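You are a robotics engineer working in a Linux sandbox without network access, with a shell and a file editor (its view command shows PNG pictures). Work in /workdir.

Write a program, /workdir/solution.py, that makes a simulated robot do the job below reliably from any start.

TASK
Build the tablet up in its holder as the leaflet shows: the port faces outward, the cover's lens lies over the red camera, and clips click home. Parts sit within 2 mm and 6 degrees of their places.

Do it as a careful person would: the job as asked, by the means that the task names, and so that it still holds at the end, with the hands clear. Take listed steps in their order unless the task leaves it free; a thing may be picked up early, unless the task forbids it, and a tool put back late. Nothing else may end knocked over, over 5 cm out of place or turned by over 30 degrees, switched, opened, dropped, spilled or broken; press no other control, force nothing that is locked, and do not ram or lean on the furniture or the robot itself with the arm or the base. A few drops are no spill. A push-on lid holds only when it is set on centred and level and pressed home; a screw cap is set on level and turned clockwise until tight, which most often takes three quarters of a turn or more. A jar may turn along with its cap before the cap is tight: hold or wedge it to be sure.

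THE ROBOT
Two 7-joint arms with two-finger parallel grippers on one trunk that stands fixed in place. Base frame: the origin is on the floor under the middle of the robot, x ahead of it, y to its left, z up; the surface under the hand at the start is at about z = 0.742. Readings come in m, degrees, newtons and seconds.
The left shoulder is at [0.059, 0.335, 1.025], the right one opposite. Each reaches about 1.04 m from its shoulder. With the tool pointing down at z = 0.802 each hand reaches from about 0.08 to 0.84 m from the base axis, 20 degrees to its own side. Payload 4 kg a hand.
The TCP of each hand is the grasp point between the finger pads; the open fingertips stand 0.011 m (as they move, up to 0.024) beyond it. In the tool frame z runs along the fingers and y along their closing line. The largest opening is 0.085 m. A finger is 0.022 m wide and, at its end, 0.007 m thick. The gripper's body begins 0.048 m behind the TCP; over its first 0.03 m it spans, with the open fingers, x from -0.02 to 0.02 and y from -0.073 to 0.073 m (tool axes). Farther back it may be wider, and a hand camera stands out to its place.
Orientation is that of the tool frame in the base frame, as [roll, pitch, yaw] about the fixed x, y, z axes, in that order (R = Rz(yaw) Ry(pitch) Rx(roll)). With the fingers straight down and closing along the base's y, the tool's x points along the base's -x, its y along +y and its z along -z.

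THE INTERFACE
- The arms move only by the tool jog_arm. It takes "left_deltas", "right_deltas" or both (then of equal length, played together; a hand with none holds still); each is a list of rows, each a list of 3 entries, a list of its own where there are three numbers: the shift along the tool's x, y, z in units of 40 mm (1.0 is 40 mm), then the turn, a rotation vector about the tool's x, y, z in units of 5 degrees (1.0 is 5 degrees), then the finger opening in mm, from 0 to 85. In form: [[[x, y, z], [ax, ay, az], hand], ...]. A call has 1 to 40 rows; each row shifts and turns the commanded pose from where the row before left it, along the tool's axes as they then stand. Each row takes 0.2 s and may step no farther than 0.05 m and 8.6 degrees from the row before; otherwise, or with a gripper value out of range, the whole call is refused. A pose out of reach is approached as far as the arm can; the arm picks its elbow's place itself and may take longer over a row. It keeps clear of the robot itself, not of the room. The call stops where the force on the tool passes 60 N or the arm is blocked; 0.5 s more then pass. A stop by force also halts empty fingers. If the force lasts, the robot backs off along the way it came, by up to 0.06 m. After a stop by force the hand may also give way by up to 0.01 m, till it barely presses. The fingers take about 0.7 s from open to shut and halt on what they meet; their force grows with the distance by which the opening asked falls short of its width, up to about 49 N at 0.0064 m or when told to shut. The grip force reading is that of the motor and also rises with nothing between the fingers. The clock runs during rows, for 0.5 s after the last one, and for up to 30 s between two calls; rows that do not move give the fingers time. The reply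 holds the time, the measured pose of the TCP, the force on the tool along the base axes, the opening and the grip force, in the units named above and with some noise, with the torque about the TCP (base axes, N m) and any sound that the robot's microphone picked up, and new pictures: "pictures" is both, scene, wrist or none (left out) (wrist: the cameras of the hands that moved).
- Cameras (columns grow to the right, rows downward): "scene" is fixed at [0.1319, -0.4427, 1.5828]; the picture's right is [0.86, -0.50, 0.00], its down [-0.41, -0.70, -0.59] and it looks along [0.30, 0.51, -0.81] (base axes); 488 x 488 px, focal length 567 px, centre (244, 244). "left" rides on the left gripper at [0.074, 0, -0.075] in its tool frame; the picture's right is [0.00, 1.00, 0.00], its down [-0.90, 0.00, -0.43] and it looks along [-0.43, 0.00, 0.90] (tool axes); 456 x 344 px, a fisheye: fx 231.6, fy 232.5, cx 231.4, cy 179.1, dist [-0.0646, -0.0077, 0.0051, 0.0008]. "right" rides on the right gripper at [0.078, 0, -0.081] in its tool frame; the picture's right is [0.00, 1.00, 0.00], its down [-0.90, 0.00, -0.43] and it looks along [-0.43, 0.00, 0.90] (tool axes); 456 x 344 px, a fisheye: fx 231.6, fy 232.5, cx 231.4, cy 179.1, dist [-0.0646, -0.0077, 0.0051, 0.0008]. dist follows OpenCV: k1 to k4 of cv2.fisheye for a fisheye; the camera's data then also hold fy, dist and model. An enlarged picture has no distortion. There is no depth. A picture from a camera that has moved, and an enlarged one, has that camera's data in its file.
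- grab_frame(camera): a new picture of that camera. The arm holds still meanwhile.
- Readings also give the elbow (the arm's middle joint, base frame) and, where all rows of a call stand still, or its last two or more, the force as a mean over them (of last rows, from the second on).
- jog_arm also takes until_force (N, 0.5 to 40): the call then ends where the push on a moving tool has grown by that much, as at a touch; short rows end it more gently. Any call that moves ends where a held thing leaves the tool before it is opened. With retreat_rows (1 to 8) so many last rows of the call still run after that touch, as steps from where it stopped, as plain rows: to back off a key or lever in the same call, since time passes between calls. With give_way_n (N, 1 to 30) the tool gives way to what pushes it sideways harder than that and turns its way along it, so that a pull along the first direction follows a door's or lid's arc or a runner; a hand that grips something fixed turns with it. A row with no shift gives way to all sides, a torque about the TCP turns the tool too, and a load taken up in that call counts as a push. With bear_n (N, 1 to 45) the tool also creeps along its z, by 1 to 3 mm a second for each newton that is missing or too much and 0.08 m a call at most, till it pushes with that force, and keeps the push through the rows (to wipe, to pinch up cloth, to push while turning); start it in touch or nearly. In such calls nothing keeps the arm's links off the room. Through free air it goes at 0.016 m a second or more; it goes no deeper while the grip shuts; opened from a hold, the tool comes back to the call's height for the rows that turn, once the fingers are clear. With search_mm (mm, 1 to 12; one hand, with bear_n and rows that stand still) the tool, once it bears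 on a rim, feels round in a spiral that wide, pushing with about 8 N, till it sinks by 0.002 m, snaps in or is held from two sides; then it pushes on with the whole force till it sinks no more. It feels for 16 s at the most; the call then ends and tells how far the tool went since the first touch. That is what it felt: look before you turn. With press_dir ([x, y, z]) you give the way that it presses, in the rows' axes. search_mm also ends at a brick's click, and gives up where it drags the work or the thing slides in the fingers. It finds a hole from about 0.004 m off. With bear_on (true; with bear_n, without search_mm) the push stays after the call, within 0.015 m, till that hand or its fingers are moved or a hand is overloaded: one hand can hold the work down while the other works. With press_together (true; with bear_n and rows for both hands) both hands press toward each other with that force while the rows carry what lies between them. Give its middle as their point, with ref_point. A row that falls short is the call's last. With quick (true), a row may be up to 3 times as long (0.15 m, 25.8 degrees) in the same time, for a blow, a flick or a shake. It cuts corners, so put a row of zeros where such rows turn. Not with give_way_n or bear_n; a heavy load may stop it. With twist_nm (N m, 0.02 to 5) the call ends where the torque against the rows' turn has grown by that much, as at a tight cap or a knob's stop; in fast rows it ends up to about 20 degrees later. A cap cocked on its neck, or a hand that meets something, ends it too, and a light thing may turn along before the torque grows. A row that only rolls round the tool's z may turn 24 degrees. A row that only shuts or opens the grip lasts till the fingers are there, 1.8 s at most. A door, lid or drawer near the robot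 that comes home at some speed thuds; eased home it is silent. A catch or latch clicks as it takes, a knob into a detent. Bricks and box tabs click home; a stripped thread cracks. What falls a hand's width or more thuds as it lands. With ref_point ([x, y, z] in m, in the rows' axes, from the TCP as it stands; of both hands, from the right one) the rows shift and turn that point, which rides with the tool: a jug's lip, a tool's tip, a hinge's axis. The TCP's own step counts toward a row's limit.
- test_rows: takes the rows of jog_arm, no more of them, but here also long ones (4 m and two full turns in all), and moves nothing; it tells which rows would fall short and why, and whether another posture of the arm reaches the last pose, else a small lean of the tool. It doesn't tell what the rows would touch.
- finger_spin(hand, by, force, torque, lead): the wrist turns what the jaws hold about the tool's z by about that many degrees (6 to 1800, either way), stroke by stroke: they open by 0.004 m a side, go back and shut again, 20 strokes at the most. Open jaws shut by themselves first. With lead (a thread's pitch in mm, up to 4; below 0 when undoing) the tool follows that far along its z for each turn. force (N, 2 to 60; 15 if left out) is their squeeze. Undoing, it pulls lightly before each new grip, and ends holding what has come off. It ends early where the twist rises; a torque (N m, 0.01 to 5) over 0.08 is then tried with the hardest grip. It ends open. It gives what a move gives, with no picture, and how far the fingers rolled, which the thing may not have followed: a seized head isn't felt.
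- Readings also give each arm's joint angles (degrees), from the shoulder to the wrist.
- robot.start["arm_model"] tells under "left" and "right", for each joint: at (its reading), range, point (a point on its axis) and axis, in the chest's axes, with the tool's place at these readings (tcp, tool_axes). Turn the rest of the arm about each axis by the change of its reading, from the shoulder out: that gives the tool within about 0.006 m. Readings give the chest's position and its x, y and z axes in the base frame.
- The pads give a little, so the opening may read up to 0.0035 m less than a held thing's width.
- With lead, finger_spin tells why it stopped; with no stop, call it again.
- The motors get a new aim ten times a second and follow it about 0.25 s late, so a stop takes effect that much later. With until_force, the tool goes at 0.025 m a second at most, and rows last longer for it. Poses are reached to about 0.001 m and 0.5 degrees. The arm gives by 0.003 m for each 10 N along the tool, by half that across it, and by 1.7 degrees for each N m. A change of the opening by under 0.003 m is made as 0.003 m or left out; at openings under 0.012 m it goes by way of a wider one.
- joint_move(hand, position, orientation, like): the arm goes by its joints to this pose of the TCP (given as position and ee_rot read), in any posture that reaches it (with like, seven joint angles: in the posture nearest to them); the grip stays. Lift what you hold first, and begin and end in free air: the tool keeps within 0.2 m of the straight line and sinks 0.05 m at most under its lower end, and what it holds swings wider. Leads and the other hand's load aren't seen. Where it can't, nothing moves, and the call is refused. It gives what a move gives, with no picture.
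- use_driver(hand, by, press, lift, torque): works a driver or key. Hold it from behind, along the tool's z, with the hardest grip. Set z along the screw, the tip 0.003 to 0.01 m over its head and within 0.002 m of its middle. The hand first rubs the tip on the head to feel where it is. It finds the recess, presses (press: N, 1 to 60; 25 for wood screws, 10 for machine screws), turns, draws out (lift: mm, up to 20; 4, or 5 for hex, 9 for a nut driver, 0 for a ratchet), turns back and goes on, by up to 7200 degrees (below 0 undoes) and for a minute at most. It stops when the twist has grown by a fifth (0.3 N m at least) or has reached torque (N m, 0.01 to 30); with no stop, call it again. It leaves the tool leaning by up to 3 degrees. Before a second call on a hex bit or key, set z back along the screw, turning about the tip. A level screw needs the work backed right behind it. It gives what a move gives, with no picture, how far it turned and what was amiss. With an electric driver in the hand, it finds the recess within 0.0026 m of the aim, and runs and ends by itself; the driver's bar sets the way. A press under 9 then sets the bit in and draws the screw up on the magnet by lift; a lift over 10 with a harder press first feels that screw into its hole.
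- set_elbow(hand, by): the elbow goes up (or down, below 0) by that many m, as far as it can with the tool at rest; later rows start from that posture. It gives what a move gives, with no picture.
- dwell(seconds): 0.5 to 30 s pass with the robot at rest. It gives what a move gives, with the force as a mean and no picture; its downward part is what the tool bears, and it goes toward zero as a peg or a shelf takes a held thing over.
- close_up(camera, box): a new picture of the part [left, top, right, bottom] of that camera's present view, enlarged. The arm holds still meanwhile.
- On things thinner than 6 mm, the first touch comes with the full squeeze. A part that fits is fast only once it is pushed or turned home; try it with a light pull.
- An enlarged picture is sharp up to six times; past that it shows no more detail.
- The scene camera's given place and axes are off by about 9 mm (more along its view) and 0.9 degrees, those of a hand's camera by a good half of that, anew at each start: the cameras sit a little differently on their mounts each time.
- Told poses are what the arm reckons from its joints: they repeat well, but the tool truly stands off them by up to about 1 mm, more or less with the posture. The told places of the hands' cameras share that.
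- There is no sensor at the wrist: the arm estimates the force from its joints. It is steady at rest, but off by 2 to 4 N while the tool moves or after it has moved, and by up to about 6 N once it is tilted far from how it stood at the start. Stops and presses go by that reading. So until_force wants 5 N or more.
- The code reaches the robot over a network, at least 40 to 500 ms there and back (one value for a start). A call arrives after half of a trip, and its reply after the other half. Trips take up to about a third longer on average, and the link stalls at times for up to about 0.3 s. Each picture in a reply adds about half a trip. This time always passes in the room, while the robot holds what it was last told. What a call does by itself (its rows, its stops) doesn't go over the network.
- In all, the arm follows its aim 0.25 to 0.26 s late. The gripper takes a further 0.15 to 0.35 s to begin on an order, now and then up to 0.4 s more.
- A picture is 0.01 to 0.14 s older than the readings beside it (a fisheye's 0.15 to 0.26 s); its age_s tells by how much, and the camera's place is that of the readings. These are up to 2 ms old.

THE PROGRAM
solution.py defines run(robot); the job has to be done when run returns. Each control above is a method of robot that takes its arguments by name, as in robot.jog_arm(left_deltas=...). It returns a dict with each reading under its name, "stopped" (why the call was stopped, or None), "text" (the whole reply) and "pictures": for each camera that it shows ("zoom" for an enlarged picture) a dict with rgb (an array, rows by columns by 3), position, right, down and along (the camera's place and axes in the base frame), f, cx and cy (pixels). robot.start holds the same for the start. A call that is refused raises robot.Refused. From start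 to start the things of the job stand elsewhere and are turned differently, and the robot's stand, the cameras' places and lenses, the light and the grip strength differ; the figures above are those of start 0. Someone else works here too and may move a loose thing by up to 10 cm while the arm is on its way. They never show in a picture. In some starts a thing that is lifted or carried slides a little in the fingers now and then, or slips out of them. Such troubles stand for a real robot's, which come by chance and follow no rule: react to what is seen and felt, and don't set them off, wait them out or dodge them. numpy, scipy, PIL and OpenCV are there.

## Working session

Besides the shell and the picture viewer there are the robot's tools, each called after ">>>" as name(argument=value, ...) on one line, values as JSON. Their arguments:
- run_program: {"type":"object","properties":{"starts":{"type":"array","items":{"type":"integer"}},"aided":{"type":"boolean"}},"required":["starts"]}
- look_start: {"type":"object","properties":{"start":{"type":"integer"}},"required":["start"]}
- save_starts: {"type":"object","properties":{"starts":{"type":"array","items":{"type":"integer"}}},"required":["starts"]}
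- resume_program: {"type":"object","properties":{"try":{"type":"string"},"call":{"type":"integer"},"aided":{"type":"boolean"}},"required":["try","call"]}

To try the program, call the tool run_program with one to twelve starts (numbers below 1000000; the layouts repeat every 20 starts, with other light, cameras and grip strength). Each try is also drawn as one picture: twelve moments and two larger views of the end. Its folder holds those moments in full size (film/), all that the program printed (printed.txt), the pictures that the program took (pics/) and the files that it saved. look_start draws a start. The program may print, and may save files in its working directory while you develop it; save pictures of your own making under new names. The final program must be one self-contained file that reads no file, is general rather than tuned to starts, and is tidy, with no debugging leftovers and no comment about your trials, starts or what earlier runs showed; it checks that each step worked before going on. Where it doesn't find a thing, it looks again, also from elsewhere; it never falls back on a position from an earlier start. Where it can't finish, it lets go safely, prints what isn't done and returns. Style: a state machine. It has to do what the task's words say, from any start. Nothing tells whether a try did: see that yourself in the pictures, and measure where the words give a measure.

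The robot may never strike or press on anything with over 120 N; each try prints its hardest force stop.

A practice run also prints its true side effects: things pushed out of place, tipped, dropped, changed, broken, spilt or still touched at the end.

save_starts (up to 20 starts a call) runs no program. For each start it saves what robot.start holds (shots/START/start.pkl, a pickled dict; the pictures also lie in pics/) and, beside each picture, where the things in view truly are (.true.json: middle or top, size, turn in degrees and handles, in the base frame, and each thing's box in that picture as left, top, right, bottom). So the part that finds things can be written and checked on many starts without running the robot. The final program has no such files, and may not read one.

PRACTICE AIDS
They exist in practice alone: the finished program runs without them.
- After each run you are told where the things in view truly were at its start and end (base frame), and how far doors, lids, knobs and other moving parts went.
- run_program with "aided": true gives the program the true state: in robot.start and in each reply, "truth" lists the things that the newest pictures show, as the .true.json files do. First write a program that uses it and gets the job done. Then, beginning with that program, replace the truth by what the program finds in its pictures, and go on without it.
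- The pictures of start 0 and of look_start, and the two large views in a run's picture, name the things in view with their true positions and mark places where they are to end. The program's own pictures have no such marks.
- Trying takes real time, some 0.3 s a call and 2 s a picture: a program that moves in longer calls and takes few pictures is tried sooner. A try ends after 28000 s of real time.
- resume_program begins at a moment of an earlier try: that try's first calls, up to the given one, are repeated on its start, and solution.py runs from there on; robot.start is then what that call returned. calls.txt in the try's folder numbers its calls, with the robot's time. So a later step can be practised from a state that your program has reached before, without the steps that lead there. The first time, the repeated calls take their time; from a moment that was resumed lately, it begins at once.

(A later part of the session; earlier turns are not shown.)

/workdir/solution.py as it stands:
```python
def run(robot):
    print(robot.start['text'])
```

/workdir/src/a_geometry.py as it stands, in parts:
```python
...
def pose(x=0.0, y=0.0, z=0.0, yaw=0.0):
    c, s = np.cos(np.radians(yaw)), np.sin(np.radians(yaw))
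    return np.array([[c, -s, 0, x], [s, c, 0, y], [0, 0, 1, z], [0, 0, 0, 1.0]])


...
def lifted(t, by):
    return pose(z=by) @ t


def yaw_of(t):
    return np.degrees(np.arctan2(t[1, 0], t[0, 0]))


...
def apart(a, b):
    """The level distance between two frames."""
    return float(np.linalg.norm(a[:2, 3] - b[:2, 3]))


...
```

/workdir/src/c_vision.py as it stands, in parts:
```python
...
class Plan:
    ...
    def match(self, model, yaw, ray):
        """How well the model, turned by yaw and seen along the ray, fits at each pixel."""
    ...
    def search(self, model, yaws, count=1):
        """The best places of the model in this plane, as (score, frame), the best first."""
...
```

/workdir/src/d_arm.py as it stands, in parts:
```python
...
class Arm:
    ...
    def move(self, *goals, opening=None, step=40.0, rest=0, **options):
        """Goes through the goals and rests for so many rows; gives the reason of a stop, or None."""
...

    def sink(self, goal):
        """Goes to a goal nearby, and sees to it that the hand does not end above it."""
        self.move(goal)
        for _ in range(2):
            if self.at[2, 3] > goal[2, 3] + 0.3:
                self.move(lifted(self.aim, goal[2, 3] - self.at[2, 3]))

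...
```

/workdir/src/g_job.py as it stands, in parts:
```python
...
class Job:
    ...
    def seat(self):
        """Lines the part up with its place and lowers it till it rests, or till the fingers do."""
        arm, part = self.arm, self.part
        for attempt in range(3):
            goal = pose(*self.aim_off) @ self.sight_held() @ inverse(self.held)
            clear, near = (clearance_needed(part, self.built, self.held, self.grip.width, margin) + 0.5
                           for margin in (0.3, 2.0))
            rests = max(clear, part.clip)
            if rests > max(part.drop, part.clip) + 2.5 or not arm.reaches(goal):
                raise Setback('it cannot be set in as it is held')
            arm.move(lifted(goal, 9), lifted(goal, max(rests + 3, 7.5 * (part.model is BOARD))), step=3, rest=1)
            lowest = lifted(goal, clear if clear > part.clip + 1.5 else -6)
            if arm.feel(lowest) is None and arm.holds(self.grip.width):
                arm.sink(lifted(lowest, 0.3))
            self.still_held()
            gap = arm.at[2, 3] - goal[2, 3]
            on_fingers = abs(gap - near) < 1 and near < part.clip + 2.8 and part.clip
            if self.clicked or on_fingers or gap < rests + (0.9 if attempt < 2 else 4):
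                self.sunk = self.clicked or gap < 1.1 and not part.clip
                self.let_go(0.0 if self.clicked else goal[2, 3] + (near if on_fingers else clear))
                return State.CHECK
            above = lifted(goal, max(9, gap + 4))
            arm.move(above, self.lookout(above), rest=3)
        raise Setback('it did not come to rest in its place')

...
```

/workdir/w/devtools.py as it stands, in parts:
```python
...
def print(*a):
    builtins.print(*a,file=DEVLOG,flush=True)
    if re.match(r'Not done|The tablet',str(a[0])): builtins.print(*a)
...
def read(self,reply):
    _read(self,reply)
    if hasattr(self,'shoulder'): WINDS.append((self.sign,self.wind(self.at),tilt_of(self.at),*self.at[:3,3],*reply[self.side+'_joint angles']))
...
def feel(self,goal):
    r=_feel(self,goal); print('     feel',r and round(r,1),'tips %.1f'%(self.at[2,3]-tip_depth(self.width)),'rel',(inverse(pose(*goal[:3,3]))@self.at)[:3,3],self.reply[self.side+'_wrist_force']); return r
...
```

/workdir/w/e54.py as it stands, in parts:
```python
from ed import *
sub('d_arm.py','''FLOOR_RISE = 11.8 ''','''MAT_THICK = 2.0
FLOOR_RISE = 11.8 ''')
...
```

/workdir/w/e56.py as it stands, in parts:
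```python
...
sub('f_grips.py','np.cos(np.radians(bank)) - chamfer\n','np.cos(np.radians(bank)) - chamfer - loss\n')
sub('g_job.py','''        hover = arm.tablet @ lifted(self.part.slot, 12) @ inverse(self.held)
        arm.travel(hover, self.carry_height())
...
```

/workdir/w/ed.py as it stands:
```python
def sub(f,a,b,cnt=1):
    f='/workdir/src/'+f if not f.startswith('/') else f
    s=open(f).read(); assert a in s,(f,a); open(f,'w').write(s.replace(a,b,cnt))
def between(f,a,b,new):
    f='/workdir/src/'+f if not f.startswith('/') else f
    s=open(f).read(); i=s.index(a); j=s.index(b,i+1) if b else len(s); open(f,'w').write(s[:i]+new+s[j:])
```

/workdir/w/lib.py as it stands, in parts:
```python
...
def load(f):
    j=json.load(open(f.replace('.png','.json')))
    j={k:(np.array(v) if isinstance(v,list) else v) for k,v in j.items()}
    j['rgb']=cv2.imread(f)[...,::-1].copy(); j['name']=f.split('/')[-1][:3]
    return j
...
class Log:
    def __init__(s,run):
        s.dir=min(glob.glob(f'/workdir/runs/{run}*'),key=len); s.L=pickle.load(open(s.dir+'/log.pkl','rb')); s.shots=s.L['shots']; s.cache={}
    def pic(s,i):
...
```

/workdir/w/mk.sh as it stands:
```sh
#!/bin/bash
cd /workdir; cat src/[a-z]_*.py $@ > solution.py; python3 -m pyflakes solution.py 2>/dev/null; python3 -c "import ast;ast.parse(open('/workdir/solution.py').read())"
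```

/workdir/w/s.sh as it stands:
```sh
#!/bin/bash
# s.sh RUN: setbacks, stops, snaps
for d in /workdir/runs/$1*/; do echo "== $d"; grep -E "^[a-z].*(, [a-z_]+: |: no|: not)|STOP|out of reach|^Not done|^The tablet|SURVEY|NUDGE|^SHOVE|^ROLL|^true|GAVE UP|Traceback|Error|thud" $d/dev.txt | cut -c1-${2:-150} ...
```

```bash
cd /workdir && w/mk.sh w/devtools.py
```

```text
(no output)
```

>>> run_program(starts=[313,315,316,318,306,327], aided=true)

```text
start 313: the program ran to its end; ended at 1123 s after 469 calls; force stops 0; side effects: none; picture: runs/050_start313/film.png
truly, at the start (base frame, m): tablet speaker middle [0.473, -0.075, 0.745], turned 157.0 degrees; tablet speaker middle [0.384, 0.237, 0.745], turned 129.0 degrees; antenna block middle [0.418, 0.071, 0.745], turned 116.0 degrees; vibration motor middle [0.312, -0.06, 0.743], turned -172.0 degrees; charging port board middle [0.402, -0.059, 0.745], turned -92.0 degrees; large camera middle [0.482, 0.07, 0.746], turned -41.0 degrees; small camera middle [0.439, 0.164, 0.745], turned 95.0 degrees; tablet main board middle [0.512, -0.193, 0.751], turned -92.0 degrees; tablet battery middle [0.396, -0.165, 0.745], turned -42.0 degrees; tablet battery middle [0.623, -0.154, 0.745], turned -86.0 degrees; battery bridge middle [0.442, 0.017, 0.744], turned -139.0 degrees; battery bridge middle [0.455, -0.324, 0.744], turned 118.0 degrees; shield can middle [0.564, -0.246, 0.744], turned 98.0 degrees; card reader middle [0.412, -0.25, 0.744], turned 95.0 degrees; modem module middle [0.388, 0.006, 0.744], turned 67.0 degrees; tablet back cover middle [0.571, 0.217, 0.753], turned 13.0 degrees
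truly, at the end (base frame, m): tablet speaker middle [0.541, 0.071, 0.757], turned -90.0 degrees; tablet speaker middle [0.541, -0.092, 0.757], turned 90.0 degrees; antenna block middle [0.581, 0.073, 0.757], turned 90.0 degrees; vibration motor middle [0.576, -0.092, 0.757], turned -158.0 degrees; charging port board middle [0.604, -0.095, 0.757], turned -90.0 degrees; large camera middle [0.613, 0.068, 0.758], turned 0.0 degrees; tablet main board middle [0.61, -0.011, 0.756], turned -90.0 degrees; tablet battery middle [0.553, -0.043, 0.757], turned -90.0 degrees; tablet battery middle [0.553, 0.023, 0.757], turned -90.0 degrees; battery bridge middle [0.592, 0.023, 0.759], turned -90.0 degrees; battery bridge middle [0.592, -0.043, 0.759], turned 90.0 degrees; shield can middle [0.613, -0.011, 0.759], turned 90.0 degrees; card reader middle [0.616, 0.02, 0.759], turned 90.0 degrees; modem module middle [0.616, -0.042, 0.759], turned 90.0 degrees; tablet back cover middle [0.571, -0.01, 0.768], turned -90.0 degrees; tablet pen middle [0.529, -0.01, 0.77], turned -90.0 degrees
The tablet is built.

start 315: the program ran to its end; ended at 1201 s after 476 calls; force stops 0; side effects: none; picture: runs/050_start315/film.png
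truly, at the start (base frame, m): tablet speaker middle [0.521, -0.036, 0.745], turned -174.0 degrees; tablet speaker middle [0.43, -0.235, 0.745], turned 5.0 degrees; antenna block middle [0.361, -0.277, 0.743], turned -19.0 degrees; vibration motor middle [0.416, 0.069, 0.745], turned -8.0 degrees; charging port board middle [0.711, 0.025, 0.745], turned 159.0 degrees; large camera middle [0.365, 0.049, 0.744], turned -2.0 degrees; small camera middle [0.414, 0.139, 0.745], turned 110.0 degrees; tablet main board middle [0.541, -0.247, 0.751], turned -95.0 degrees; tablet battery middle [0.624, -0.211, 0.745], turned -76.0 degrees; tablet battery middle [0.664, -0.313, 0.745], turned -176.0 degrees; battery bridge middle [0.601, -0.292, 0.744], turned 134.0 degrees; battery bridge middle [0.506, -0.372, 0.744], turned 33.0 degrees; shield can middle [0.468, -0.039, 0.744], turned -94.0 degrees; card reader middle [0.468, 0.063, 0.744], turned 174.0 degrees; modem module middle [0.517, 0.029, 0.744], turned 2.0 degrees; tablet back cover middle [0.609, 0.158, 0.753], turned -2.0 degrees
truly, at the end (base frame, m): tablet speaker middle [0.591, 0.021, 0.757], turned 90.0 degrees; tablet speaker middle [0.591, -0.141, 0.757], turned 90.0 degrees; antenna block middle [0.63, 0.023, 0.757], turned 90.0 degrees; vibration motor middle [0.625, -0.14, 0.757], turned 35.0 degrees; large camera middle [0.662, 0.018, 0.758], turned 0.0 degrees; small camera middle [0.666, -0.124, 0.757], turned 0.0 degrees; tablet main board middle [0.66, -0.06, 0.756], turned -90.0 degrees; tablet battery middle [0.603, -0.092, 0.757], turned -90.0 degrees; tablet battery middle [0.603, -0.026, 0.757], turned -90.0 degrees; battery bridge middle [0.642, -0.092, 0.759], turned -90.0 degrees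; battery bridge middle [0.642, -0.026, 0.759], turned 90.0 degrees; shield can middle [0.663, -0.06, 0.759], turned -90.0 degrees; card reader middle [0.665, -0.029, 0.759], turned 90.0 degrees; modem module middle [0.666, -0.091, 0.759], turned -90.0 degrees; tablet back cover middle [0.621, -0.059, 0.768], turned -90.0 degrees; tablet pen middle [0.579, -0.059, 0.77], turned -90.0 degrees
The tablet is built.

start 316: the program ran to its end; ended at 1201 s after 469 calls; force stops 0; side effects: none; picture: runs/050_start316/film.png
truly, at the start (base frame, m): tablet speaker middle [0.382, 0.107, 0.745], turned 100.0 degrees; tablet speaker middle [0.377, -0.014, 0.745], turned -42.0 degrees; antenna block middle [0.634, -0.255, 0.745], turned 20.0 degrees; vibration motor middle [0.311, -0.167, 0.743], turned 32.0 degrees; charging port board middle [0.475, -0.042, 0.745], turned 30.0 degrees; large camera middle [0.435, 0.043, 0.746], turned 66.0 degrees; small camera middle [0.34, 0.165, 0.745], turned 161.0 degrees; tablet main board middle [0.504, -0.227, 0.751], turned -87.0 degrees; tablet battery middle [0.572, -0.178, 0.745], turned 10.0 degrees; tablet battery middle [0.749, -0.245, 0.743], turned -93.0 degrees; battery bridge middle [0.389, 0.036, 0.744], turned -57.0 degrees; battery bridge middle [0.465, -0.317, 0.744], turned -120.0 degrees; shield can middle [0.43, -0.274, 0.744], turned -46.0 degrees; card reader middle [0.558, -0.256, 0.744], turned -79.0 degrees; modem module middle [0.318, 0.021, 0.744], turned 7.0 degrees; tablet back cover middle [0.562, 0.203, 0.753], turned 0.0 degrees
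truly, at the end (base frame, m): tablet speaker middle [0.54, -0.091, 0.757], turned 90.0 degrees; tablet speaker middle [0.541, 0.071, 0.757], turned -90.0 degrees; antenna block middle [0.581, 0.073, 0.757], turned 90.0 degrees; vibration motor middle [0.575, -0.091, 0.757], turned 37.0 degrees; charging port board middle [0.603, -0.095, 0.757], turned -90.0 degrees; large camera middle [0.613, 0.068, 0.758], turned 89.0 degrees; small camera middle [0.616, -0.074, 0.757], turned -90.0 degrees; tablet main board middle [0.61, -0.009, 0.756], turned -90.0 degrees; tablet battery middle [0.553, 0.023, 0.757], turned -90.0 degrees; tablet battery middle [0.552, -0.043, 0.757], turned -90.0 degrees; battery bridge middle [0.592, 0.023, 0.759], turned -90.0 degrees; battery bridge middle [0.592, -0.043, 0.759], turned -90.0 degrees; shield can middle [0.613, -0.009, 0.759], turned -90.0 degrees; card reader middle [0.615, 0.022, 0.759], turned -90.0 degrees; modem module middle [0.615, -0.04, 0.759], turned 89.0 degrees; tablet back cover middle [0.57, -0.01, 0.768], turned -90.0 degrees
The tablet is built.

start 318: the program ran to its end; ended at 1205 s after 515 calls; force stops 1, the hardest at 62 N; side effects: none; picture: runs/050_start318/film.png
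truly, at the start (base frame, m): tablet speaker middle [0.407, 0.233, 0.745], turned 135.0 degrees; tablet speaker middle [0.457, -0.011, 0.745], turned 102.0 degrees; antenna block middle [0.376, 0.109, 0.745], turned -74.0 degrees; vibration motor middle [0.392, 0.15, 0.745], turned -133.0 degrees; charging port board middle [0.432, 0.305, 0.745], turned -169.0 degrees; large camera middle [0.618, -0.117, 0.746], turned 44.0 degrees; small camera middle [0.463, 0.146, 0.745], turned -171.0 degrees; tablet main board middle [0.49, -0.175, 0.751], turned -90.0 degrees; tablet battery middle [0.448, 0.074, 0.745], turned 81.0 degrees; tablet battery middle [0.645, -0.193, 0.745], turned -90.0 degrees; battery bridge middle [0.442, -0.059, 0.744], turned 92.0 degrees; battery bridge middle [0.478, -0.093, 0.744], turned -42.0 degrees; shield can middle [0.389, -0.136, 0.744], turned -160.0 degrees; card reader middle [0.383, -0.052, 0.744], turned -103.0 degrees; modem module middle [0.312, 0.022, 0.742], turned -50.0 degrees; tablet back cover middle [0.562, 0.253, 0.753], turned 0.0 degrees
truly, at the end (base frame, m): tablet speaker middle [0.541, -0.042, 0.757], turned 90.0 degrees; tablet speaker middle [0.541, 0.12, 0.757], turned 90.0 degrees; antenna block middle [0.581, 0.123, 0.757], turned -90.0 degrees; vibration motor middle [0.576, -0.041, 0.757], turned -130.0 degrees; charging port board middle [0.604, -0.046, 0.757], turned -90.0 degrees; large camera middle [0.613, 0.118, 0.758], turned 91.0 degrees; tablet main board middle [0.61, 0.04, 0.756], turned -90.0 degrees; tablet battery middle [0.553, 0.007, 0.757], turned -90.0 degrees; tablet battery middle [0.553, 0.073, 0.757], turned -90.0 degrees; battery bridge middle [0.592, 0.006, 0.759], turned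 90.0 degrees; battery bridge middle [0.592, 0.072, 0.759], turned -91.0 degrees; shield can middle [0.613, 0.04, 0.759], turned 90.0 degrees; card reader middle [0.616, 0.071, 0.759], turned -90.0 degrees; modem module middle [0.616, 0.009, 0.759], turned -90.0 degrees; tablet back cover middle [0.571, 0.039, 0.768], turned -90.0 degrees; tablet pen middle [0.529, 0.039, 0.77], turned -90.0 degrees
The tablet is built.

start 306: the program ran to its end; ended at 1234 s after 525 calls; force stops 0; side effects: none; picture: runs/050_start306/film.png
truly, at the start (base frame, m): tablet speaker middle [0.312, 0.205, 0.745], turned -26.0 degrees; tablet speaker middle [0.612, -0.021, 0.745], turned -135.0 degrees; antenna block middle [0.317, -0.252, 0.745], turned 115.0 degrees; vibration motor middle [0.564, -0.218, 0.745], turned 100.0 degrees; charging port board middle [0.358, 0.149, 0.745], turned 17.0 degrees; large camera middle [0.469, -0.197, 0.746], turned 50.0 degrees; small camera middle [0.419, -0.325, 0.745], turned -17.0 degrees; tablet main board middle [0.383, -0.237, 0.744], turned -93.0 degrees; tablet battery middle [0.594, -0.33, 0.745], turned -175.0 degrees; tablet battery middle [0.392, -0.02, 0.745], turned 75.0 degrees; battery bridge middle [0.504, -0.231, 0.744], turned 171.0 degrees; battery bridge middle [0.325, -0.194, 0.744], turned 36.0 degrees; shield can middle [0.466, -0.264, 0.744], turned 80.0 degrees; card reader middle [0.376, 0.046, 0.744], turned -7.0 degrees; modem module middle [0.339, 0.107, 0.744], turned 12.0 degrees; tablet back cover middle [0.504, 0.148, 0.753], turned 1.0 degrees
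truly, at the end (base frame, m): tablet speaker middle [0.491, 0.021, 0.757], turned -90.0 degrees; tablet speaker middle [0.49, -0.141, 0.757], turned -90.0 degrees; antenna block middle [0.531, 0.023, 0.757], turned -90.0 degrees; charging port board middle [0.553, -0.145, 0.757], turned -90.0 degrees; large camera middle [0.562, 0.018, 0.758], turned 92.0 degrees; small camera middle [0.566, -0.125, 0.757], turned 0.0 degrees; tablet main board middle [0.56, -0.059, 0.756], turned -90.0 degrees; tablet battery middle [0.503, -0.093, 0.757], turned -90.0 degrees; tablet battery middle [0.503, -0.027, 0.757], turned -90.0 degrees; battery bridge middle [0.542, -0.027, 0.759], turned -90.0 degrees; battery bridge middle [0.542, -0.093, 0.759], turned 90.0 degrees; shield can middle [0.563, -0.059, 0.759], turned 90.0 degrees; card reader middle [0.566, -0.028, 0.759], turned 90.0 degrees; modem module middle [0.566, -0.09, 0.759], turned 90.0 degrees; tablet back cover middle [0.521, -0.06, 0.768], turned -90.0 degrees; tablet pen middle [0.479, -0.06, 0.77], turned 90.0 degrees
The tablet is built.

start 327: the program ran to its end; ended at 1097 s after 451 calls; force stops 1, the hardest at 61 N; side effects: none; picture: runs/050_start327/film.png
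truly, at the start (base frame, m): tablet speaker middle [0.346, 0.086, 0.745], turned -140.0 degrees; tablet speaker middle [0.296, 0.373, 0.745], turned -43.0 degrees; antenna block middle [0.323, -0.103, 0.745], turned 49.0 degrees; vibration motor middle [0.261, -0.005, 0.743], turned 68.0 degrees; charging port board middle [0.397, 0.002, 0.745], turned 98.0 degrees; large camera middle [0.263, 0.174, 0.744], turned -56.0 degrees; small camera middle [0.397, 0.045, 0.745], turned 176.0 degrees; tablet main board middle [0.44, -0.125, 0.751], turned -90.0 degrees; tablet battery middle [0.57, -0.064, 0.745], turned -104.0 degrees; tablet battery middle [0.546, -0.176, 0.745], turned -171.0 degrees; battery bridge middle [0.399, 0.193, 0.744], turned -77.0 degrees; battery bridge middle [0.392, -0.106, 0.744], turned 55.0 degrees; shield can middle [0.611, -0.158, 0.744], turned 54.0 degrees; card reader middle [0.477, -0.156, 0.744], turned -164.0 degrees; modem module middle [0.339, -0.061, 0.744], turned -108.0 degrees; tablet back cover middle [0.508, 0.299, 0.753], turned -3.0 degrees
truly, at the end (base frame, m): tablet speaker middle [0.491, 0.009, 0.757], turned 90.0 degrees; tablet speaker middle [0.49, 0.172, 0.757], turned -90.0 degrees; antenna block middle [0.53, 0.173, 0.757], turned 90.0 degrees; vibration motor middle [0.525, 0.009, 0.757], turned 52.0 degrees; charging port board middle [0.553, 0.005, 0.757], turned -90.0 degrees; large camera middle [0.562, 0.168, 0.758], turned -90.0 degrees; small camera middle [0.565, 0.026, 0.757], turned 90.0 degrees; tablet main board middle [0.56, 0.091, 0.756], turned -90.0 degrees; tablet battery middle [0.502, 0.124, 0.757], turned -90.0 degrees; tablet battery middle [0.503, 0.058, 0.757], turned -90.0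 degrees; battery bridge middle [0.542, 0.057, 0.759], turned -91.0 degrees; battery bridge middle [0.542, 0.123, 0.759], turned 90.0 degrees; shield can middle [0.563, 0.091, 0.759], turned 90.0 degrees; card reader middle [0.566, 0.122, 0.759], turned 90.0 degrees; modem module middle [0.566, 0.06, 0.759], turned -90.0 degrees; tablet back cover middle [0.52, 0.09, 0.768], turned -90.0 degrees
The tablet is built.
```

```bash
cd /workdir; w/s.sh 050 170 40; for f in runs/050*/dev.txt; do awk -v f=$f '/^SEAT cover/{p=1} /^CHOOSE cover|^FINISH/{p=0} p&&/fit COVER|fit built|feel|offset/{s=$0; gsub(/ +/," ",s); gsub(/#[0-9]+ /,"",s); sub(/\[[^]]*\] yaw [^ ]+ tilt [^ ]+/,"",s); o=o" |"s} END{if(o) print substr(f,6,12), o}' $f; done | sed -E 's/fit //g; s/tips [0-9.]+ //g' | cut -c1-330
```

```text
== /workdir/runs/050_start306/
      1 left speaker, approach: it is not seen there from close by
      1    [175] STOP stopped in row 7 (right hand): the held thing left the tool; the commanded pose is now the measured one
      1 small camera, carry: it slipped out of the fingers
      1    [218] STOP stopped in row 13 (left hand): the held thing left the tool; the commanded pose is now the measured one
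      1 port board, carry: it slipped out of the fingers
      1 The tablet is built.
snaps: 7
== /workdir/runs/050_start313/
      1 The tablet is built.
snaps: 7
== /workdir/runs/050_start315/
      1 right speaker, seat: it slipped out of the fingers
      1 right bridge, seat: it slipped out of the fingers
      1 The tablet is built.
snaps: 7
== /workdir/runs/050_start316/
      1 large camera, approach: it is not seen there from close by
      1 The tablet is built.
snaps: 7
== /workdir/runs/050_start318/
      1 port board, pick: the fingers did not close on it
      1    [319] STOP stopped in row 18 (right hand): the force on the tool passed its limit at 62 N (the readings are from after the stop); the commanded pose is now the measure
      1 pen, pick: the fingers did not close on it
      1 The tablet is built.
snaps: 7
== /workdir/runs/050_start327/
      1    [303] STOP stopped in row 20 (right hand): the force on the tool passed its limit at 61 N (the readings are from after the stop); the commanded pose is now the measure
      1 The tablet is built.
snaps: 7
050_start306  | COVER q=0.96  d [ 0.11 -0.35 0.51 0.03 -0.18 0.19] | built q=0.69  d [ 0.38 0.14 0.26 -0. 0.13 0.15] | feel 792.2 rel [-0.15 -0.05 6.75] [-2.7, 1.1, 0.9] | built q=0.80  d [-1.21 0.09 0.71 0.03 -0.01 0.19] | offset cover [ 1.08 0.19 -0.24 0.19 0.52 0.27] | feel 804.2 rel [-0.82 -0.3 7.05] [-1.8, 2.3, 2.1]
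050_start313  | COVER q=0.97  d [-0.08 0.16 0.17 -0.39 -0.36 0.07] | built q=0.73  d [ 0.02 0.14 0.09 -0.01 0.04 0.09] | feel 793.0 rel [0.06 0.08 7.2 ] [-3.2, 2.7, 0.7] | built q=0.98  d [-0.26 -0.75 0.59 -0.03 0. 0.09] | offset cover [ 0.69 0.94 -0.11 -0.11 -0.15 0.02] | feel 803.9 rel [ 0.52 -0.4 6.96] [-0.2, 1.9, 6.7]
050_start315  | COVER q=0.97  d [ 0.15 0.63 0.41 -0.37 -0.28 -0.05] | built q=0.71  d [-0.09 -0.19 0.05 0. 0.03 0.01] | feel 792.5 rel [0.47 0.5 6.8 ] [-2.9, -1.0, 2.2] | built q=0.99  d [-0.26 -0.83 0.61 -0.03 -0. -0.03] | offset cover [-0.5 0.59 -0.24 -0.14 -0.14 0.07] | feel 803.9 rel [0.52 0.86 6.57] [-3.6, -0.6, 4.6]
050_start316  | COVER q=0.96  d [ 0.1 0.69 0.46 -0.68 -0.31 0.14] | built q=0.78  d [-0.28 -0.66 0.22 -0.02 0.09 -0.06] | feel 791.6 rel [0.41 1. 6.75] [-0.7, -1.8, -1.0] | built q=0.98  d [-0.03 -1.1 0.59 0. 0. 0.09] | offset cover [-0.16 0.1 -0.03 -0.18 -0.05 0.15] | feel 803.4 rel [0.35 0.33 7.23] [-0.1, -0.8, 0.4]
050_start318  | COVER q=0.95  d [ 0.05 0.39 0.41 -0.46 -0.34 0.08] | built q=0.68  d [ 0.28 -0.3 0.08 -0.01 0.03 -0.04] | feel 791.8 rel [ 0.38 -0.77 6.83] [1.3, 2.7, 1.6] | built q=0.80  d [-0.33 -0.73 0.71 0.02 -0.03 -0.01] | offset cover [ 0.67 0.04 -0.39 -0.07 0.15 0.09] | feel 803.8 rel [ 0.25 -0.1 7.03] [-0.8, 1.8, 3.3]
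050_start327  | COVER q=0.97  d [ 0.37 0.26 0.22 -0.24 0.21 0.11] | built q=0.78  d [ 0.07 -0.22 0.07 -0.02 -0.04 0.09] | feel 792.4 rel [0.56 0.31 6.71] [0.7, 0.9, 3.7] | built q=0.99  d [ 0.34 -0.06 0.67 -0.01 -0. -0.03] | offset cover [-0.73 0.23 -0.36 -0.06 -0.15 -0.21] | feel 803.8 rel [ 0.07 -0.16 7.02] [-0.2, -1.8, 4.5]
```

```bash
cd /workdir/w && cat > t70.py <<'EOF'
from lib import *
import re
for d in sorted(glob.glob('/workdir/runs/050*'))+sorted(glob.glob('/workdir/runs/046*')):
    L=pickle.load(open(d+'/log.pkl','rb')); txt=open(d+'/dev.txt').read()
    s=txt[txt.index('SEAT cover'):]; rel=np.array(re.search(r'rel \[([^]]*)\]',s).group(1).split(),float); z=float(re.search(r'feel ([\d.]+)',s).group(1))
    i=int(re.search(r'#(\d+) fit COVER',s).group(1)); h=L['pics'][L['shots'][i]['pics'][0]]['hand']
    W=np.array([w[:6] for w in L['winds']]); k=np.linalg.norm(W[:,3:6]-h[:3,3],axis=1); k=np.flatnonzero(k<k.min()+0.15)[-1]
    seq=W[k:k+6,3:6]; goal=seq[3]-rel+(0,0,6)
    print(d[-12:],'handyaw %.0f'%yaw_of(h),*[(p-goal).round(1) for p in seq])
EOF
python3 t70.py; grep -n -B8 -A12 "did not close" ../runs/050_start318/dev.txt | cut -c1-200
```

```text
050_start306 handyaw -90 [ -0.4 -39.9  12.2] [-0.3  0.1  5.1] [-0.1 -0.   0.8] [-0.1 -0.   0.8] [-0.4 -0.2  0.6] [-0.8  0.2 30.9]
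050_start313 handyaw -90 [  0.9 -39.2  12.4] [1.4 0.6 5.3] [0.1 0.2 1.4] [0.1 0.1 1.2] [ 1.3 -0.1  2.3] [ 2.4 -0.  34. ]
050_start315 handyaw -90 [  2.  -39.9  12.5] [-0.   0.5  3.6] [0.6 0.7 0.6] [0.5 0.5 0.8] [0.2 0.9 0.8] [ 0.2  1.2 31.4]
050_start316 handyaw -90 [  1.6 -40.2  12.5] [0.4 1.2 4.1] [0.4 0.9 0.9] [0.4 1.  0.8] [-0.1  0.7  0.5] [ 0.   0.8 30.2]
050_start318 handyaw -90 [  1.3 -39.7  12.6] [-0.3 -0.6  4.2] [ 0.3 -0.9  1. ] [ 0.4 -0.8  0.8] [-0.1 -0.5  0.5] [-0.3  0.3 29.9]
050_start327 handyaw 90 [ 0.5 39.7 12.3] [0.6 0.1 4.1] [0.6 0.3 0.8] [0.6 0.3 0.7] [0.5 0.3 0.8] [ 0.3  0.5 30.6]
046_start304 handyaw -90 [  0.4  -0.6 -17.4] [  0.1  -0.2 -18.6] [ 0.8 -0.2  1.4] [ 0.7 -0.2  1. ] [-177.3  356.5   -8.5] [-177.8  356.8    6.8]
046_start307 handyaw 91 [  0.3  -1.4 -16.7] [  0.3  -1.8 -16.9] [ -0.   -1.6 -18. ] [ 0.7 -1.3  1.6] [ 0.5 -1.4  1.2] [-141.8  239.7    5.8]
046_start311 handyaw -90 [  0.8   0.5 -13.3] [  0.9   0.1 -13.5] [  0.4   0.2 -14.5] [0.6 0.6 1. ] [0.8 0.5 1.2] [-265.4  122.   -10.2]
143-     #52 fit_freely PORT q=0.68 [432.32 304.81 742.7 ] yaw -168.8 tilt 7.8 d [-0.18  0.09  1.16  7.67 -1.19  0.6 ]
144-     #53 fit_freely PORT q=0.66 [431.86 304.39 742.75] yaw -173.5 tilt 7.7 d [ 0.53  0.32 -0.01 -0.06  0.02 -4.71]
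145-     #54 fit_freely PORT q=0.76 [432.13 304.88 742.12] yaw -169.4 tilt 1.6 d [ 0.16 -0.18 -0.57 -6.06  0.97 -0.71]
146-PICK port board [call 180, 421 s, cpu 99]
147-     grip left hand [431.75 308.26 768.67] yaw 11 rel [  0.44  -0.    26.2    1.94  -0.   179.99] w 23.0 room 1.2 bite 1.8 True cost 1.02 expo 0
148-     feel 767.8 tips 744.3 rel [0.15 0.84 6.69] [-0.8, 1.7, 2.5]
149-     fingers 18.0 -> 17.8, 0 N [-0.5, 0.7, 1.6]
150-     fingers 26.5 -> 25.9, 0 N [0.3, 0.0, -1.2]
151:port board, pick: the fingers did not close on it
152-RECOVER port board [call 187, 434 s, cpu 99]
153-FIND port board [call 188, 435 s, cpu 99]
154-     pinpoint 0.51
155-     #55 fit_freely PORT q=0.80 [432.82 303.81 742.06] yaw -168.0 tilt 0.1 d [-0.02 -0.2  -0.03  0.05 -0.14 -0.99]
156-APPROACH port board [call 190, 440 s, cpu 101]
157-     #56 fit_freely PORT q=0.71 [432.48 303.4  742.06] yaw -168.3 tilt 0.3 d [ 0.43  0.33 -0.   -0.1  -0.15 -0.31]
158-     #57 fit_freely PORT q=0.65 [432.56 303.76 741.54] yaw -168.0 tilt 0.1 d [ 0.27 -0.01 -0.52 -0.06  0.03 -0.01]
159-PICK port board [call 192, 445 s, cpu 103]
160-     grip left hand [432.56 303.76 766.  ] yaw 102 rel [  0.     0.    24.46  -0.    -0.   -90.  ] w 17.5 room 0.4 bite 3.8 False cost 1.81 expo 0
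161-     feel 766.2 tips 742.4 rel [0.34 1.14 6.81] [-0.1, 3.1, 2.0]
162-     fingers 12.5 -> 17.8, 21 N [1.7, 3.1, -1.2]
163-SET_ASIDE port board [call 198, 456 s, cpu 103]
--
480-     #146 fit_freely PEN q=0.78 [360.95 264.76 742.  ] yaw 94.3 tilt 0.6 d [ 0.02  0.33 -3.1  -0.   -0.58 -0.15]
481-APPROACH pen [call 478, 1129 s, cpu 285]
482-     #147 fit_freely PEN q=0.72 [361.   264.9  742.47] yaw 94.2 tilt 0.1 d [ 0.14 -0.06  0.48  0.    0.48 -0.03]
483-PICK pen [call 480, 1135 s, cpu 287]
484-     grip left hand [361.  264.9 767. ] yaw 94 rel [  0.     0.    24.52   0.     0.   180.  ] w 7.6 room 0.4 bite 2.7 True cost -1.25 expo 0
485-     feel 768.2 tips 744.1 rel [-0.3   0.2   7.58] [1.1, 2.0, 4.4]
486-     fingers 2.6 -> 12.3, 40 N [-0.1, 1.3, 4.8]
487-     fingers 13.0 -> 13.3, 0 N [1.2, 0.0, 1.8]
488:pen, pick: the fingers did not close on it
489-RECOVER pen [call 488, 1148 s, cpu 287]
490-FIND pen [call 489, 1150 s, cpu 287]
491-     pinpoint 0.37
492-     #148 fit_freely PEN q=0.78 [360.89 264.74 742.16] yaw 94.3 tilt 0.2 d [ 0.11  0.24 -2.94 -0.   -0.19 -0.15]
493-APPROACH pen [call 491, 1153 s, cpu 290]
494-     #149 fit_freely PEN q=0.60 [360.93 264.92 742.84] yaw 94.2 tilt 0.1 d [ 0.18 -0.06  0.68  0.    0.33 -0.04]
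495-PICK pen [call 493, 1160 s, cpu 293]
496-     grip left hand [362.52 243.46 769.17] yaw 94 rel [ 21.52   0.    26.33 -19.6    0.   178.93] w 7.6 room 0.4 bite 3.1 True cost 0.05 expo 0
497-     feel 768.3 tips 744.2 rel [0.38 0.24 5.51] [1.4, 1.0, 3.3]
498-     fingers 2.6 -> 8.0, 34 N [1.2, 1.1, 0.7]
499-CARRY pen [call 499, 1172 s, cpu 293]
500-SEAT pen [call 500, 1175 s, cpu 293]
```

```bash
cd /workdir/w && cat > t71.py <<'EOF'
from lib import *
import re
R={}
for d in sorted(glob.glob('/workdir/runs/050*'))+sorted(glob.glob('/workdir/runs/04[456]*')):
    L=pickle.load(open(d+'/log.pkl','rb')); W=np.array([w[:6] for w in L['winds']]); st=None; call=0
    for l in open(d+'/dev.txt'):
        m=re.match(r'([A-Z_]+) .*\[call (\d+)',l)
        if m: st=m.group(1); call=int(m.group(2)); continue
        m=re.match(r'\s+feel ([\d.]+) .*rel \[([^]]*)\]',l)
        if not m: continue
        z=float(m.group(1)); rel=np.array(m.group(2).split(),float)
        ks=[k for k in np.flatnonzero(abs(W[:,5]-z)<0.051) if k>2 and 1.5<W[k-2,5]-z<9 and abs(W[k-1,5]-z)<1.5 and 0<=call-k<200]
        if len(ks)!=1: continue
        k=ks[0]; g=W[k,3:5]-rel[:2]
        R.setdefault(st,[]).append([W[k-2,3:5]-g,W[k-1,3:5]-g,W[k,3:5]-g])
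for st,v in R.items():
    v=np.array(v); print(st,len(v),'mean pre',v[:,0].mean(0),'mean stop',v[:,1].mean(0),'sd pre',v[:,0].std(0),'sd stop',v[:,1].std(0),'slope',[np.polyfit(v[:,0,a],v[:,1,a],1).round(2) for a in (0,1)],'sd diff',(v[:,1]-v[:,0]).std(0),'max',abs(v[:,0]).max(0))
EOF
python3 t71.py
```

```text
PICK 161 mean pre [0.02 0.01] mean stop [ 0.14 -0.01] sd pre [0.42 0.38] sd stop [0.4  0.37] slope [array([0.55, 0.13]), array([ 0.53, -0.01])] sd diff [0.37 0.35] max [1.63 1.54]
SEAT 239 mean pre [0.03 0.02] mean stop [0.22 0.01] sd pre [0.38 0.35] sd stop [0.33 0.37] slope [array([0.43, 0.21]), array([ 0.58, -0.  ])] sd diff [0.36 0.35] max [1.36 1.2 ]
PRESS 132 mean pre [-0.01 -0.05] mean stop [0.31 0.02] sd pre [0.32 0.32] sd stop [0.36 0.34] slope [array([0.66, 0.31]), array([0.51, 0.05])] sd diff [0.31 0.34] max [0.82 0.76]
SET_ASIDE 4 mean pre [0.68 0.19] mean stop [0.63 0.39] sd pre [0.35 0.17] sd stop [0.32 0.39] slope [array([0.87, 0.04]), array([ 2.23, -0.04])] sd diff [0.11 0.23] max [1.09 0.36]
SHOVE 2 mean pre [0.03 0.61] mean stop [0.18 0.61] sd pre [0.19 0.13] sd stop [0.14 0.03] slope [array([0.73, 0.16]), array([0.2 , 0.48])] sd diff [0.05 0.1 ] max [0.22 0.73]
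```

```bash
cd /workdir/w && cat > e57.py <<'EOF'
from ed import *
sub('d_arm.py','''    def sink(self, goal):''','''    def trim(self):
        """Makes up for most of the level distance by which the last move has missed."""
        goal = self.aim
        if apart(self.at, goal) > 0.6:
            self.aim = pose(*(0.7 * (self.at - goal)[:2, 3])) @ goal
            self.move(goal, rest=1)

    def sink(self, goal):''')
sub('g_job.py','''step=3, rest=1)
            lowest =''','''step=3, rest=1)
            arm.trim()
            lowest =''')
EOF
python3 e57.py; cd .. ; cat > solution.py <<'EOF'
def run(robot):
    print(robot.start['text'][:200])
EOF
```

```text
(no output)
```

>>> resume_program(try="046_start307", call=481, aided=true)

```text
start 307: the program ran to its end; ended at 1399 s after 0 calls; force stops 0; side effects: tab cover is still touched; picture: runs/051_start307/film.png
truly, at the start (base frame, m): tablet speaker middle [0.346, 0.086, 0.745], turned -140.0 degrees; tablet speaker middle [0.296, 0.373, 0.745], turned -43.0 degrees; antenna block middle [0.323, -0.103, 0.745], turned 49.0 degrees; vibration motor middle [0.261, -0.005, 0.743], turned 68.0 degrees; charging port board middle [0.397, 0.002, 0.745], turned 98.0 degrees; large camera middle [0.263, 0.174, 0.744], turned -56.0 degrees; small camera middle [0.397, 0.045, 0.745], turned 176.0 degrees; tablet main board middle [0.44, -0.125, 0.751], turned -90.0 degrees; tablet battery middle [0.57, -0.064, 0.745], turned -104.0 degrees; tablet battery middle [0.546, -0.176, 0.745], turned -171.0 degrees; battery bridge middle [0.399, 0.193, 0.744], turned -77.0 degrees; battery bridge middle [0.392, -0.106, 0.744], turned 55.0 degrees; shield can middle [0.611, -0.158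, 0.744], turned 54.0 degrees; card reader middle [0.477, -0.156, 0.744], turned -164.0 degrees; modem module middle [0.339, -0.061, 0.744], turned -108.0 degrees; tablet back cover middle [0.508, 0.299, 0.753], turned -3.0 degrees
truly, at the end (base frame, m): tablet back cover middle [0.521, 0.091, 0.769], turned -90.0 degrees; tablet pen middle [0.335, 0.294, 0.746], turned 38.0 degrees; open tablet middle [0.52, 0.091, 0.755], turned -90.0 degrees; tablet leaflet middle [0.762, 0.153, 0.873], turned -85.0 degrees; pressing pad middle [0.325, -0.455, 0.744], turned -90.0 degrees; narrow silver battery middle [0.325, -0.6, 0.744], turned -90.0 degrees; minus contact rail middle [0.528, 0.42, 0.75], turned -90.0 degrees; screen press base middle [0.505, -0.485, 0.77], turned -90.0 degrees; pressing pad middle [0.325, -0.3, 0.744], turned -90.0 degrees; plus contact rail middle [0.528, 0.46, 0.75], turned -90.0 degrees; thumb nut middle [0.397, -0.285, 0.749], turned 90.0 degrees; press plate middle [0.525, -0.295, 0.756], turned 0.0 degrees; torch module middle [0.325, 0.465, 0.748], turned 0.0 degrees; foam pad middle [0.53, 0.525, 0.744], turned -90.0 degrees
time: 1399.2
left_position: [0.5207, 0.0915, 0.7929]
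left_ee_rot: [-179.8, 0.0, -89.8]
left_wrist_force: [-0.2, -2.6, 0.9]
left_ft_torque: [-0.05, 0.03, -0.21]
left_gripper_width: 0.0279
left_gripper_
```

>>> resume_program(try="046_start307", call=483, aided=true)

```text
start 307: the program ran to its end; ended at 1403 s after 0 calls; force stops 0; side effects: none; picture: runs/052_start307/film.png
truly, at the start (base frame, m): tablet speaker middle [0.346, 0.086, 0.745], turned -140.0 degrees; tablet speaker middle [0.296, 0.373, 0.745], turned -43.0 degrees; antenna block middle [0.323, -0.103, 0.745], turned 49.0 degrees; vibration motor middle [0.261, -0.005, 0.743], turned 68.0 degrees; charging port board middle [0.397, 0.002, 0.745], turned 98.0 degrees; large camera middle [0.263, 0.174, 0.744], turned -56.0 degrees; small camera middle [0.397, 0.045, 0.745], turned 176.0 degrees; tablet main board middle [0.44, -0.125, 0.751], turned -90.0 degrees; tablet battery middle [0.57, -0.064, 0.745], turned -104.0 degrees; tablet battery middle [0.546, -0.176, 0.745], turned -171.0 degrees; battery bridge middle [0.399, 0.193, 0.744], turned -77.0 degrees; battery bridge middle [0.392, -0.106, 0.744], turned 55.0 degrees; shield can middle [0.611, -0.158, 0.744], turned 54.0 degrees; card reader middle [0.477, -0.156, 0.744], turned -164.0 degrees; modem module middle [0.339, -0.061, 0.744], turned -108.0 degrees; tablet back cover middle [0.508, 0.299, 0.753], turned -3.0 degrees
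truly, at the end (base frame, m): tablet back cover middle [0.521, 0.091, 0.769], turned -90.0 degrees; tablet pen middle [0.335, 0.294, 0.746], turned 38.0 degrees; open tablet middle [0.52, 0.091, 0.755], turned -90.0 degrees; tablet leaflet middle [0.762, 0.153, 0.873], turned -85.0 degrees; pressing pad middle [0.325, -0.455, 0.744], turned -90.0 degrees; narrow silver battery middle [0.325, -0.6, 0.744], turned -90.0 degrees; minus contact rail middle [0.528, 0.42, 0.75], turned -90.0 degrees; screen press base middle [0.505, -0.485, 0.77], turned -90.0 degrees; pressing pad middle [0.325, -0.3, 0.744], turned -90.0 degrees; thumb nut middle [0.397, -0.285, 0.749], turned 90.0 degrees; plus contact rail middle [0.528, 0.46, 0.75], turned -90.0 degrees; press plate middle [0.525, -0.295, 0.756], turned 0.0 degrees; torch module middle [0.325, 0.465, 0.748], turned 0.0 degrees; foam pad middle [0.53, 0.525, 0.744], turned -90.0 degrees
time: 1402.6
left_position: [0.5204, 0.0925, 0.8227]
left_ee_rot: [-179.5, -0.5, -89.3]
left_wrist_force: [0.9, -1.2, 0.6]
left_ft_torque: [0.17, 0.39, 0.23]
left_gripper_width: 0.0312
left_gripper_fo
```

>>> resume_program(try="046_start307", call=486, aided=true)

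```text
start 307: the program ran to its end; ended at 1424 s after 0 calls; force stops 0; side effects: none; picture: runs/053_start307/film.png
truly, at the start (base frame, m): tablet speaker middle [0.346, 0.086, 0.745], turned -140.0 degrees; tablet speaker middle [0.296, 0.373, 0.745], turned -43.0 degrees; antenna block middle [0.323, -0.103, 0.745], turned 49.0 degrees; vibration motor middle [0.261, -0.005, 0.743], turned 68.0 degrees; charging port board middle [0.397, 0.002, 0.745], turned 98.0 degrees; large camera middle [0.263, 0.174, 0.744], turned -56.0 degrees; small camera middle [0.397, 0.045, 0.745], turned 176.0 degrees; tablet main board middle [0.44, -0.125, 0.751], turned -90.0 degrees; tablet battery middle [0.57, -0.064, 0.745], turned -104.0 degrees; tablet battery middle [0.546, -0.176, 0.745], turned -171.0 degrees; battery bridge middle [0.399, 0.193, 0.744], turned -77.0 degrees; battery bridge middle [0.392, -0.106, 0.744], turned 55.0 degrees; shield can middle [0.611, -0.158, 0.744], turned 54.0 degrees; card reader middle [0.477, -0.156, 0.744], turned -164.0 degrees; modem module middle [0.339, -0.061, 0.744], turned -108.0 degrees; tablet back cover middle [0.508, 0.299, 0.753], turned -3.0 degrees
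truly, at the end (base frame, m): tablet back cover middle [0.521, 0.091, 0.769], turned -90.0 degrees; tablet pen middle [0.335, 0.294, 0.746], turned 38.0 degrees; open tablet middle [0.52, 0.091, 0.755], turned -90.0 degrees; tablet leaflet middle [0.762, 0.153, 0.873], turned -85.0 degrees; pressing pad middle [0.325, -0.455, 0.744], turned -90.0 degrees; narrow silver battery middle [0.325, -0.6, 0.744], turned -90.0 degrees; minus contact rail middle [0.528, 0.42, 0.75], turned -90.0 degrees; screen press base middle [0.505, -0.485, 0.77], turned -90.0 degrees; pressing pad middle [0.325, -0.3, 0.744], turned -90.0 degrees; thumb nut middle [0.397, -0.285, 0.749], turned 90.0 degrees; plus contact rail middle [0.528, 0.46, 0.75], turned -90.0 degrees; press plate middle [0.525, -0.295, 0.756], turned 0.0 degrees; torch module middle [0.325, 0.465, 0.748], turned 0.0 degrees; foam pad middle [0.53, 0.525, 0.744], turned -90.0 degrees
time: 1423.7
left_position: [0.5205, 0.0912, 0.8092]
left_ee_rot: [180.0, 0.0, -89.8]
left_wrist_force: [-0.5, -1.2, 0.0]
left_mean force: [-0.47, -1.09, -0.1]
left_ft_torque: [0.07, 0.15, -0.1]
left_
```

```bash
cd /workdir && cat > solution.py <<'EOF'
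def run(robot):
    robot.jog_arm(left_deltas=[[[0, 0, -0.05], [0, 0, 0], 23]] * 10 + [[[0, 0, -0.5], [0, 0, 0], 23]] * 3 + [[[-0.8, 0, 0], [0, 0, 0], 23]] * 4)
    r = robot.grab_frame(camera='left')
    print([(t['name'], t['centre']) for t in r['truth'] if 'motor' in t['name'] or 'camera' in t['name']] if isinstance(r['truth'], list) else r['truth'])
EOF
```

```text
(no output)
```

>>> resume_program(try="046_start307", call=481, aided=true)

```text
start 307: the program ran to its end; ended at 1404 s after 2 calls; force stops 0; side effects: tab cover is still touched; picture: runs/054_start307/film.png
truly, at the start (base frame, m): tablet speaker middle [0.346, 0.086, 0.745], turned -140.0 degrees; tablet speaker middle [0.296, 0.373, 0.745], turned -43.0 degrees; antenna block middle [0.323, -0.103, 0.745], turned 49.0 degrees; vibration motor middle [0.261, -0.005, 0.743], turned 68.0 degrees; charging port board middle [0.397, 0.002, 0.745], turned 98.0 degrees; large camera middle [0.263, 0.174, 0.744], turned -56.0 degrees; small camera middle [0.397, 0.045, 0.745], turned 176.0 degrees; tablet main board middle [0.44, -0.125, 0.751], turned -90.0 degrees; tablet battery middle [0.57, -0.064, 0.745], turned -104.0 degrees; tablet battery middle [0.546, -0.176, 0.745], turned -171.0 degrees; battery bridge middle [0.399, 0.193, 0.744], turned -77.0 degrees; battery bridge middle [0.392, -0.106, 0.744], turned 55.0 degrees; shield can middle [0.611, -0.158, 0.744], turned 54.0 degrees; card reader middle [0.477, -0.156, 0.744], turned -164.0 degrees; modem module middle [0.339, -0.061, 0.744], turned -108.0 degrees; tablet back cover middle [0.508, 0.299, 0.753], turned -3.0 degrees
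truly, at the end (base frame, m): tablet speaker middle [0.491, 0.01, 0.757], turned 90.0 degrees; tablet speaker middle [0.491, 0.172, 0.757], turned -90.0 degrees; antenna block middle [0.531, 0.173, 0.757], turned 90.0 degrees; vibration motor middle [0.525, 0.022, 0.758], turned 96.0 degrees; charging port board middle [0.553, 0.006, 0.757], turned -90.0 degrees; small camera middle [0.565, 0.026, 0.757], turned 88.0 degrees; tablet main board middle [0.56, 0.09, 0.756], turned -90.0 degrees; tablet battery middle [0.503, 0.124, 0.757], turned -90.0 degrees; tablet battery middle [0.503, 0.058, 0.757], turned -90.0 degrees; battery bridge middle [0.542, 0.058, 0.759], turned -90.0 degrees; battery bridge middle [0.542, 0.124, 0.759], turned 90.0 degrees; shield can middle [0.563, 0.09, 0.759], turned 89.0 degrees; modem module middle [0.565, 0.059, 0.759], turned -90.0 degrees; tablet back cover middle [0.519, 0.221, 0.847], turned -90.0 degrees; tablet pen middle [0.335, 0.294, 0.746], turned 38.0 degrees; open tablet middle [0.52, 0.091, 0.755], turned -90.0 degrees
[('vibration motor', [0.525, 0.022, 0.758]), ('small camera', [0.565, 0.026, 0.757])]
```

>>> resume_program(try="046_start307", call=480, aided=true)

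```text
start 307: the program ran to its end; ended at 1403 s after 2 calls; force stops 0; side effects: tab cover is still touched; picture: runs/055_start307/film.png
truly, at the start (base frame, m): tablet speaker middle [0.346, 0.086, 0.745], turned -140.0 degrees; tablet speaker middle [0.296, 0.373, 0.745], turned -43.0 degrees; antenna block middle [0.323, -0.103, 0.745], turned 49.0 degrees; vibration motor middle [0.261, -0.005, 0.743], turned 68.0 degrees; charging port board middle [0.397, 0.002, 0.745], turned 98.0 degrees; large camera middle [0.263, 0.174, 0.744], turned -56.0 degrees; small camera middle [0.397, 0.045, 0.745], turned 176.0 degrees; tablet main board middle [0.44, -0.125, 0.751], turned -90.0 degrees; tablet battery middle [0.57, -0.064, 0.745], turned -104.0 degrees; tablet battery middle [0.546, -0.176, 0.745], turned -171.0 degrees; battery bridge middle [0.399, 0.193, 0.744], turned -77.0 degrees; battery bridge middle [0.392, -0.106, 0.744], turned 55.0 degrees; shield can middle [0.611, -0.158, 0.744], turned 54.0 degrees; card reader middle [0.477, -0.156, 0.744], turned -164.0 degrees; modem module middle [0.339, -0.061, 0.744], turned -108.0 degrees; tablet back cover middle [0.508, 0.299, 0.753], turned -3.0 degrees
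truly, at the end (base frame, m): tablet speaker middle [0.491, 0.01, 0.757], turned 90.0 degrees; tablet speaker middle [0.491, 0.172, 0.757], turned -90.0 degrees; antenna block middle [0.531, 0.173, 0.757], turned 90.0 degrees; vibration motor middle [0.525, 0.022, 0.758], turned 96.0 degrees; charging port board middle [0.553, 0.006, 0.757], turned -91.0 degrees; small camera middle [0.565, 0.026, 0.757], turned 88.0 degrees; tablet main board middle [0.56, 0.09, 0.756], turned -90.0 degrees; tablet battery middle [0.503, 0.124, 0.757], turned -90.0 degrees; tablet battery middle [0.503, 0.058, 0.757], turned -90.0 degrees; battery bridge middle [0.542, 0.058, 0.759], turned -90.0 degrees; battery bridge middle [0.542, 0.124, 0.759], turned 90.0 degrees; shield can middle [0.563, 0.09, 0.759], turned 89.0 degrees; modem module middle [0.565, 0.059, 0.759], turned -90.0 degrees; tablet back cover middle [0.519, 0.221, 0.848], turned -90.0 degrees; tablet pen middle [0.335, 0.294, 0.746], turned 38.0 degrees; open tablet middle [0.52, 0.091, 0.755], turned -90.0 degrees
[('vibration motor', [0.525, 0.022, 0.758]), ('small camera', [0.565, 0.026, 0.757])]
```

```bash
cd /workdir && ls runs/054_start307/pics
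```

```text
537_left.json
537_left.png
```

```bash
cd /workdir && cat > w/x9.py <<'EOF'

def run(robot):
    import pickle
    d=dict(f=231.6,fy=232.5,cx=231.4,cy=179.1,position=[0,0,0],right=[1,0,0],down=[0,1,0],along=[0,0,1],rgb=np.zeros((344,456,3),np.uint8))
    robot.start=dict(robot.start,pictures={'left':d})
    arm=Arm(robot,'left'); arm.opening=23
    home=pose(520.5,91.3,791.7,yaw_of(arm.at)); last=None
    for dx,dy in OFFS:
        goal=pose(dx,dy)@home
        arm.move(lifted(home,12),step=10); arm.move(lifted(goal,9),lifted(goal,4.4),step=3,rest=1); arm.trim(); pre=arm.at[:2,3]-home[:2,3]
        arm.feel(lifted(goal,-6)); post=arm.at[:3,3]-home[:3,3]; f=arm.reply['left_wrist_force']
        arm.move(lifted(goal,12),step=2); arm.move(lifted(home,40)@pose(80),step=20)
        t={x['name']:(x['centre'],x['yaw']) for x in robot.grab_frame(camera='left')['truth']}
        print((dx,dy),pre.round(1),post.round(1),f,*[t.get(n) for n in ('vibration motor','small camera')])
OFFS=[(0,0),(0,.6),(0,-.6),(.6,0),(-.6,0),(0,0),(0,.9),(0,-.9),(.9,0),(-.9,0),(.7,.7),(-.7,-.7),(0,1.3),(0,-1.3),(1.3,0),(-1.3,0),(0,1.3),(0,1.5),(0,1.7),(0,-1.7),(1.7,0),(-1.7,0),(0,1.5),(0,1.5)]
EOF
cat src/[a-d]_*.py w/x9.py > solution.py
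```

```text
(no output)
```

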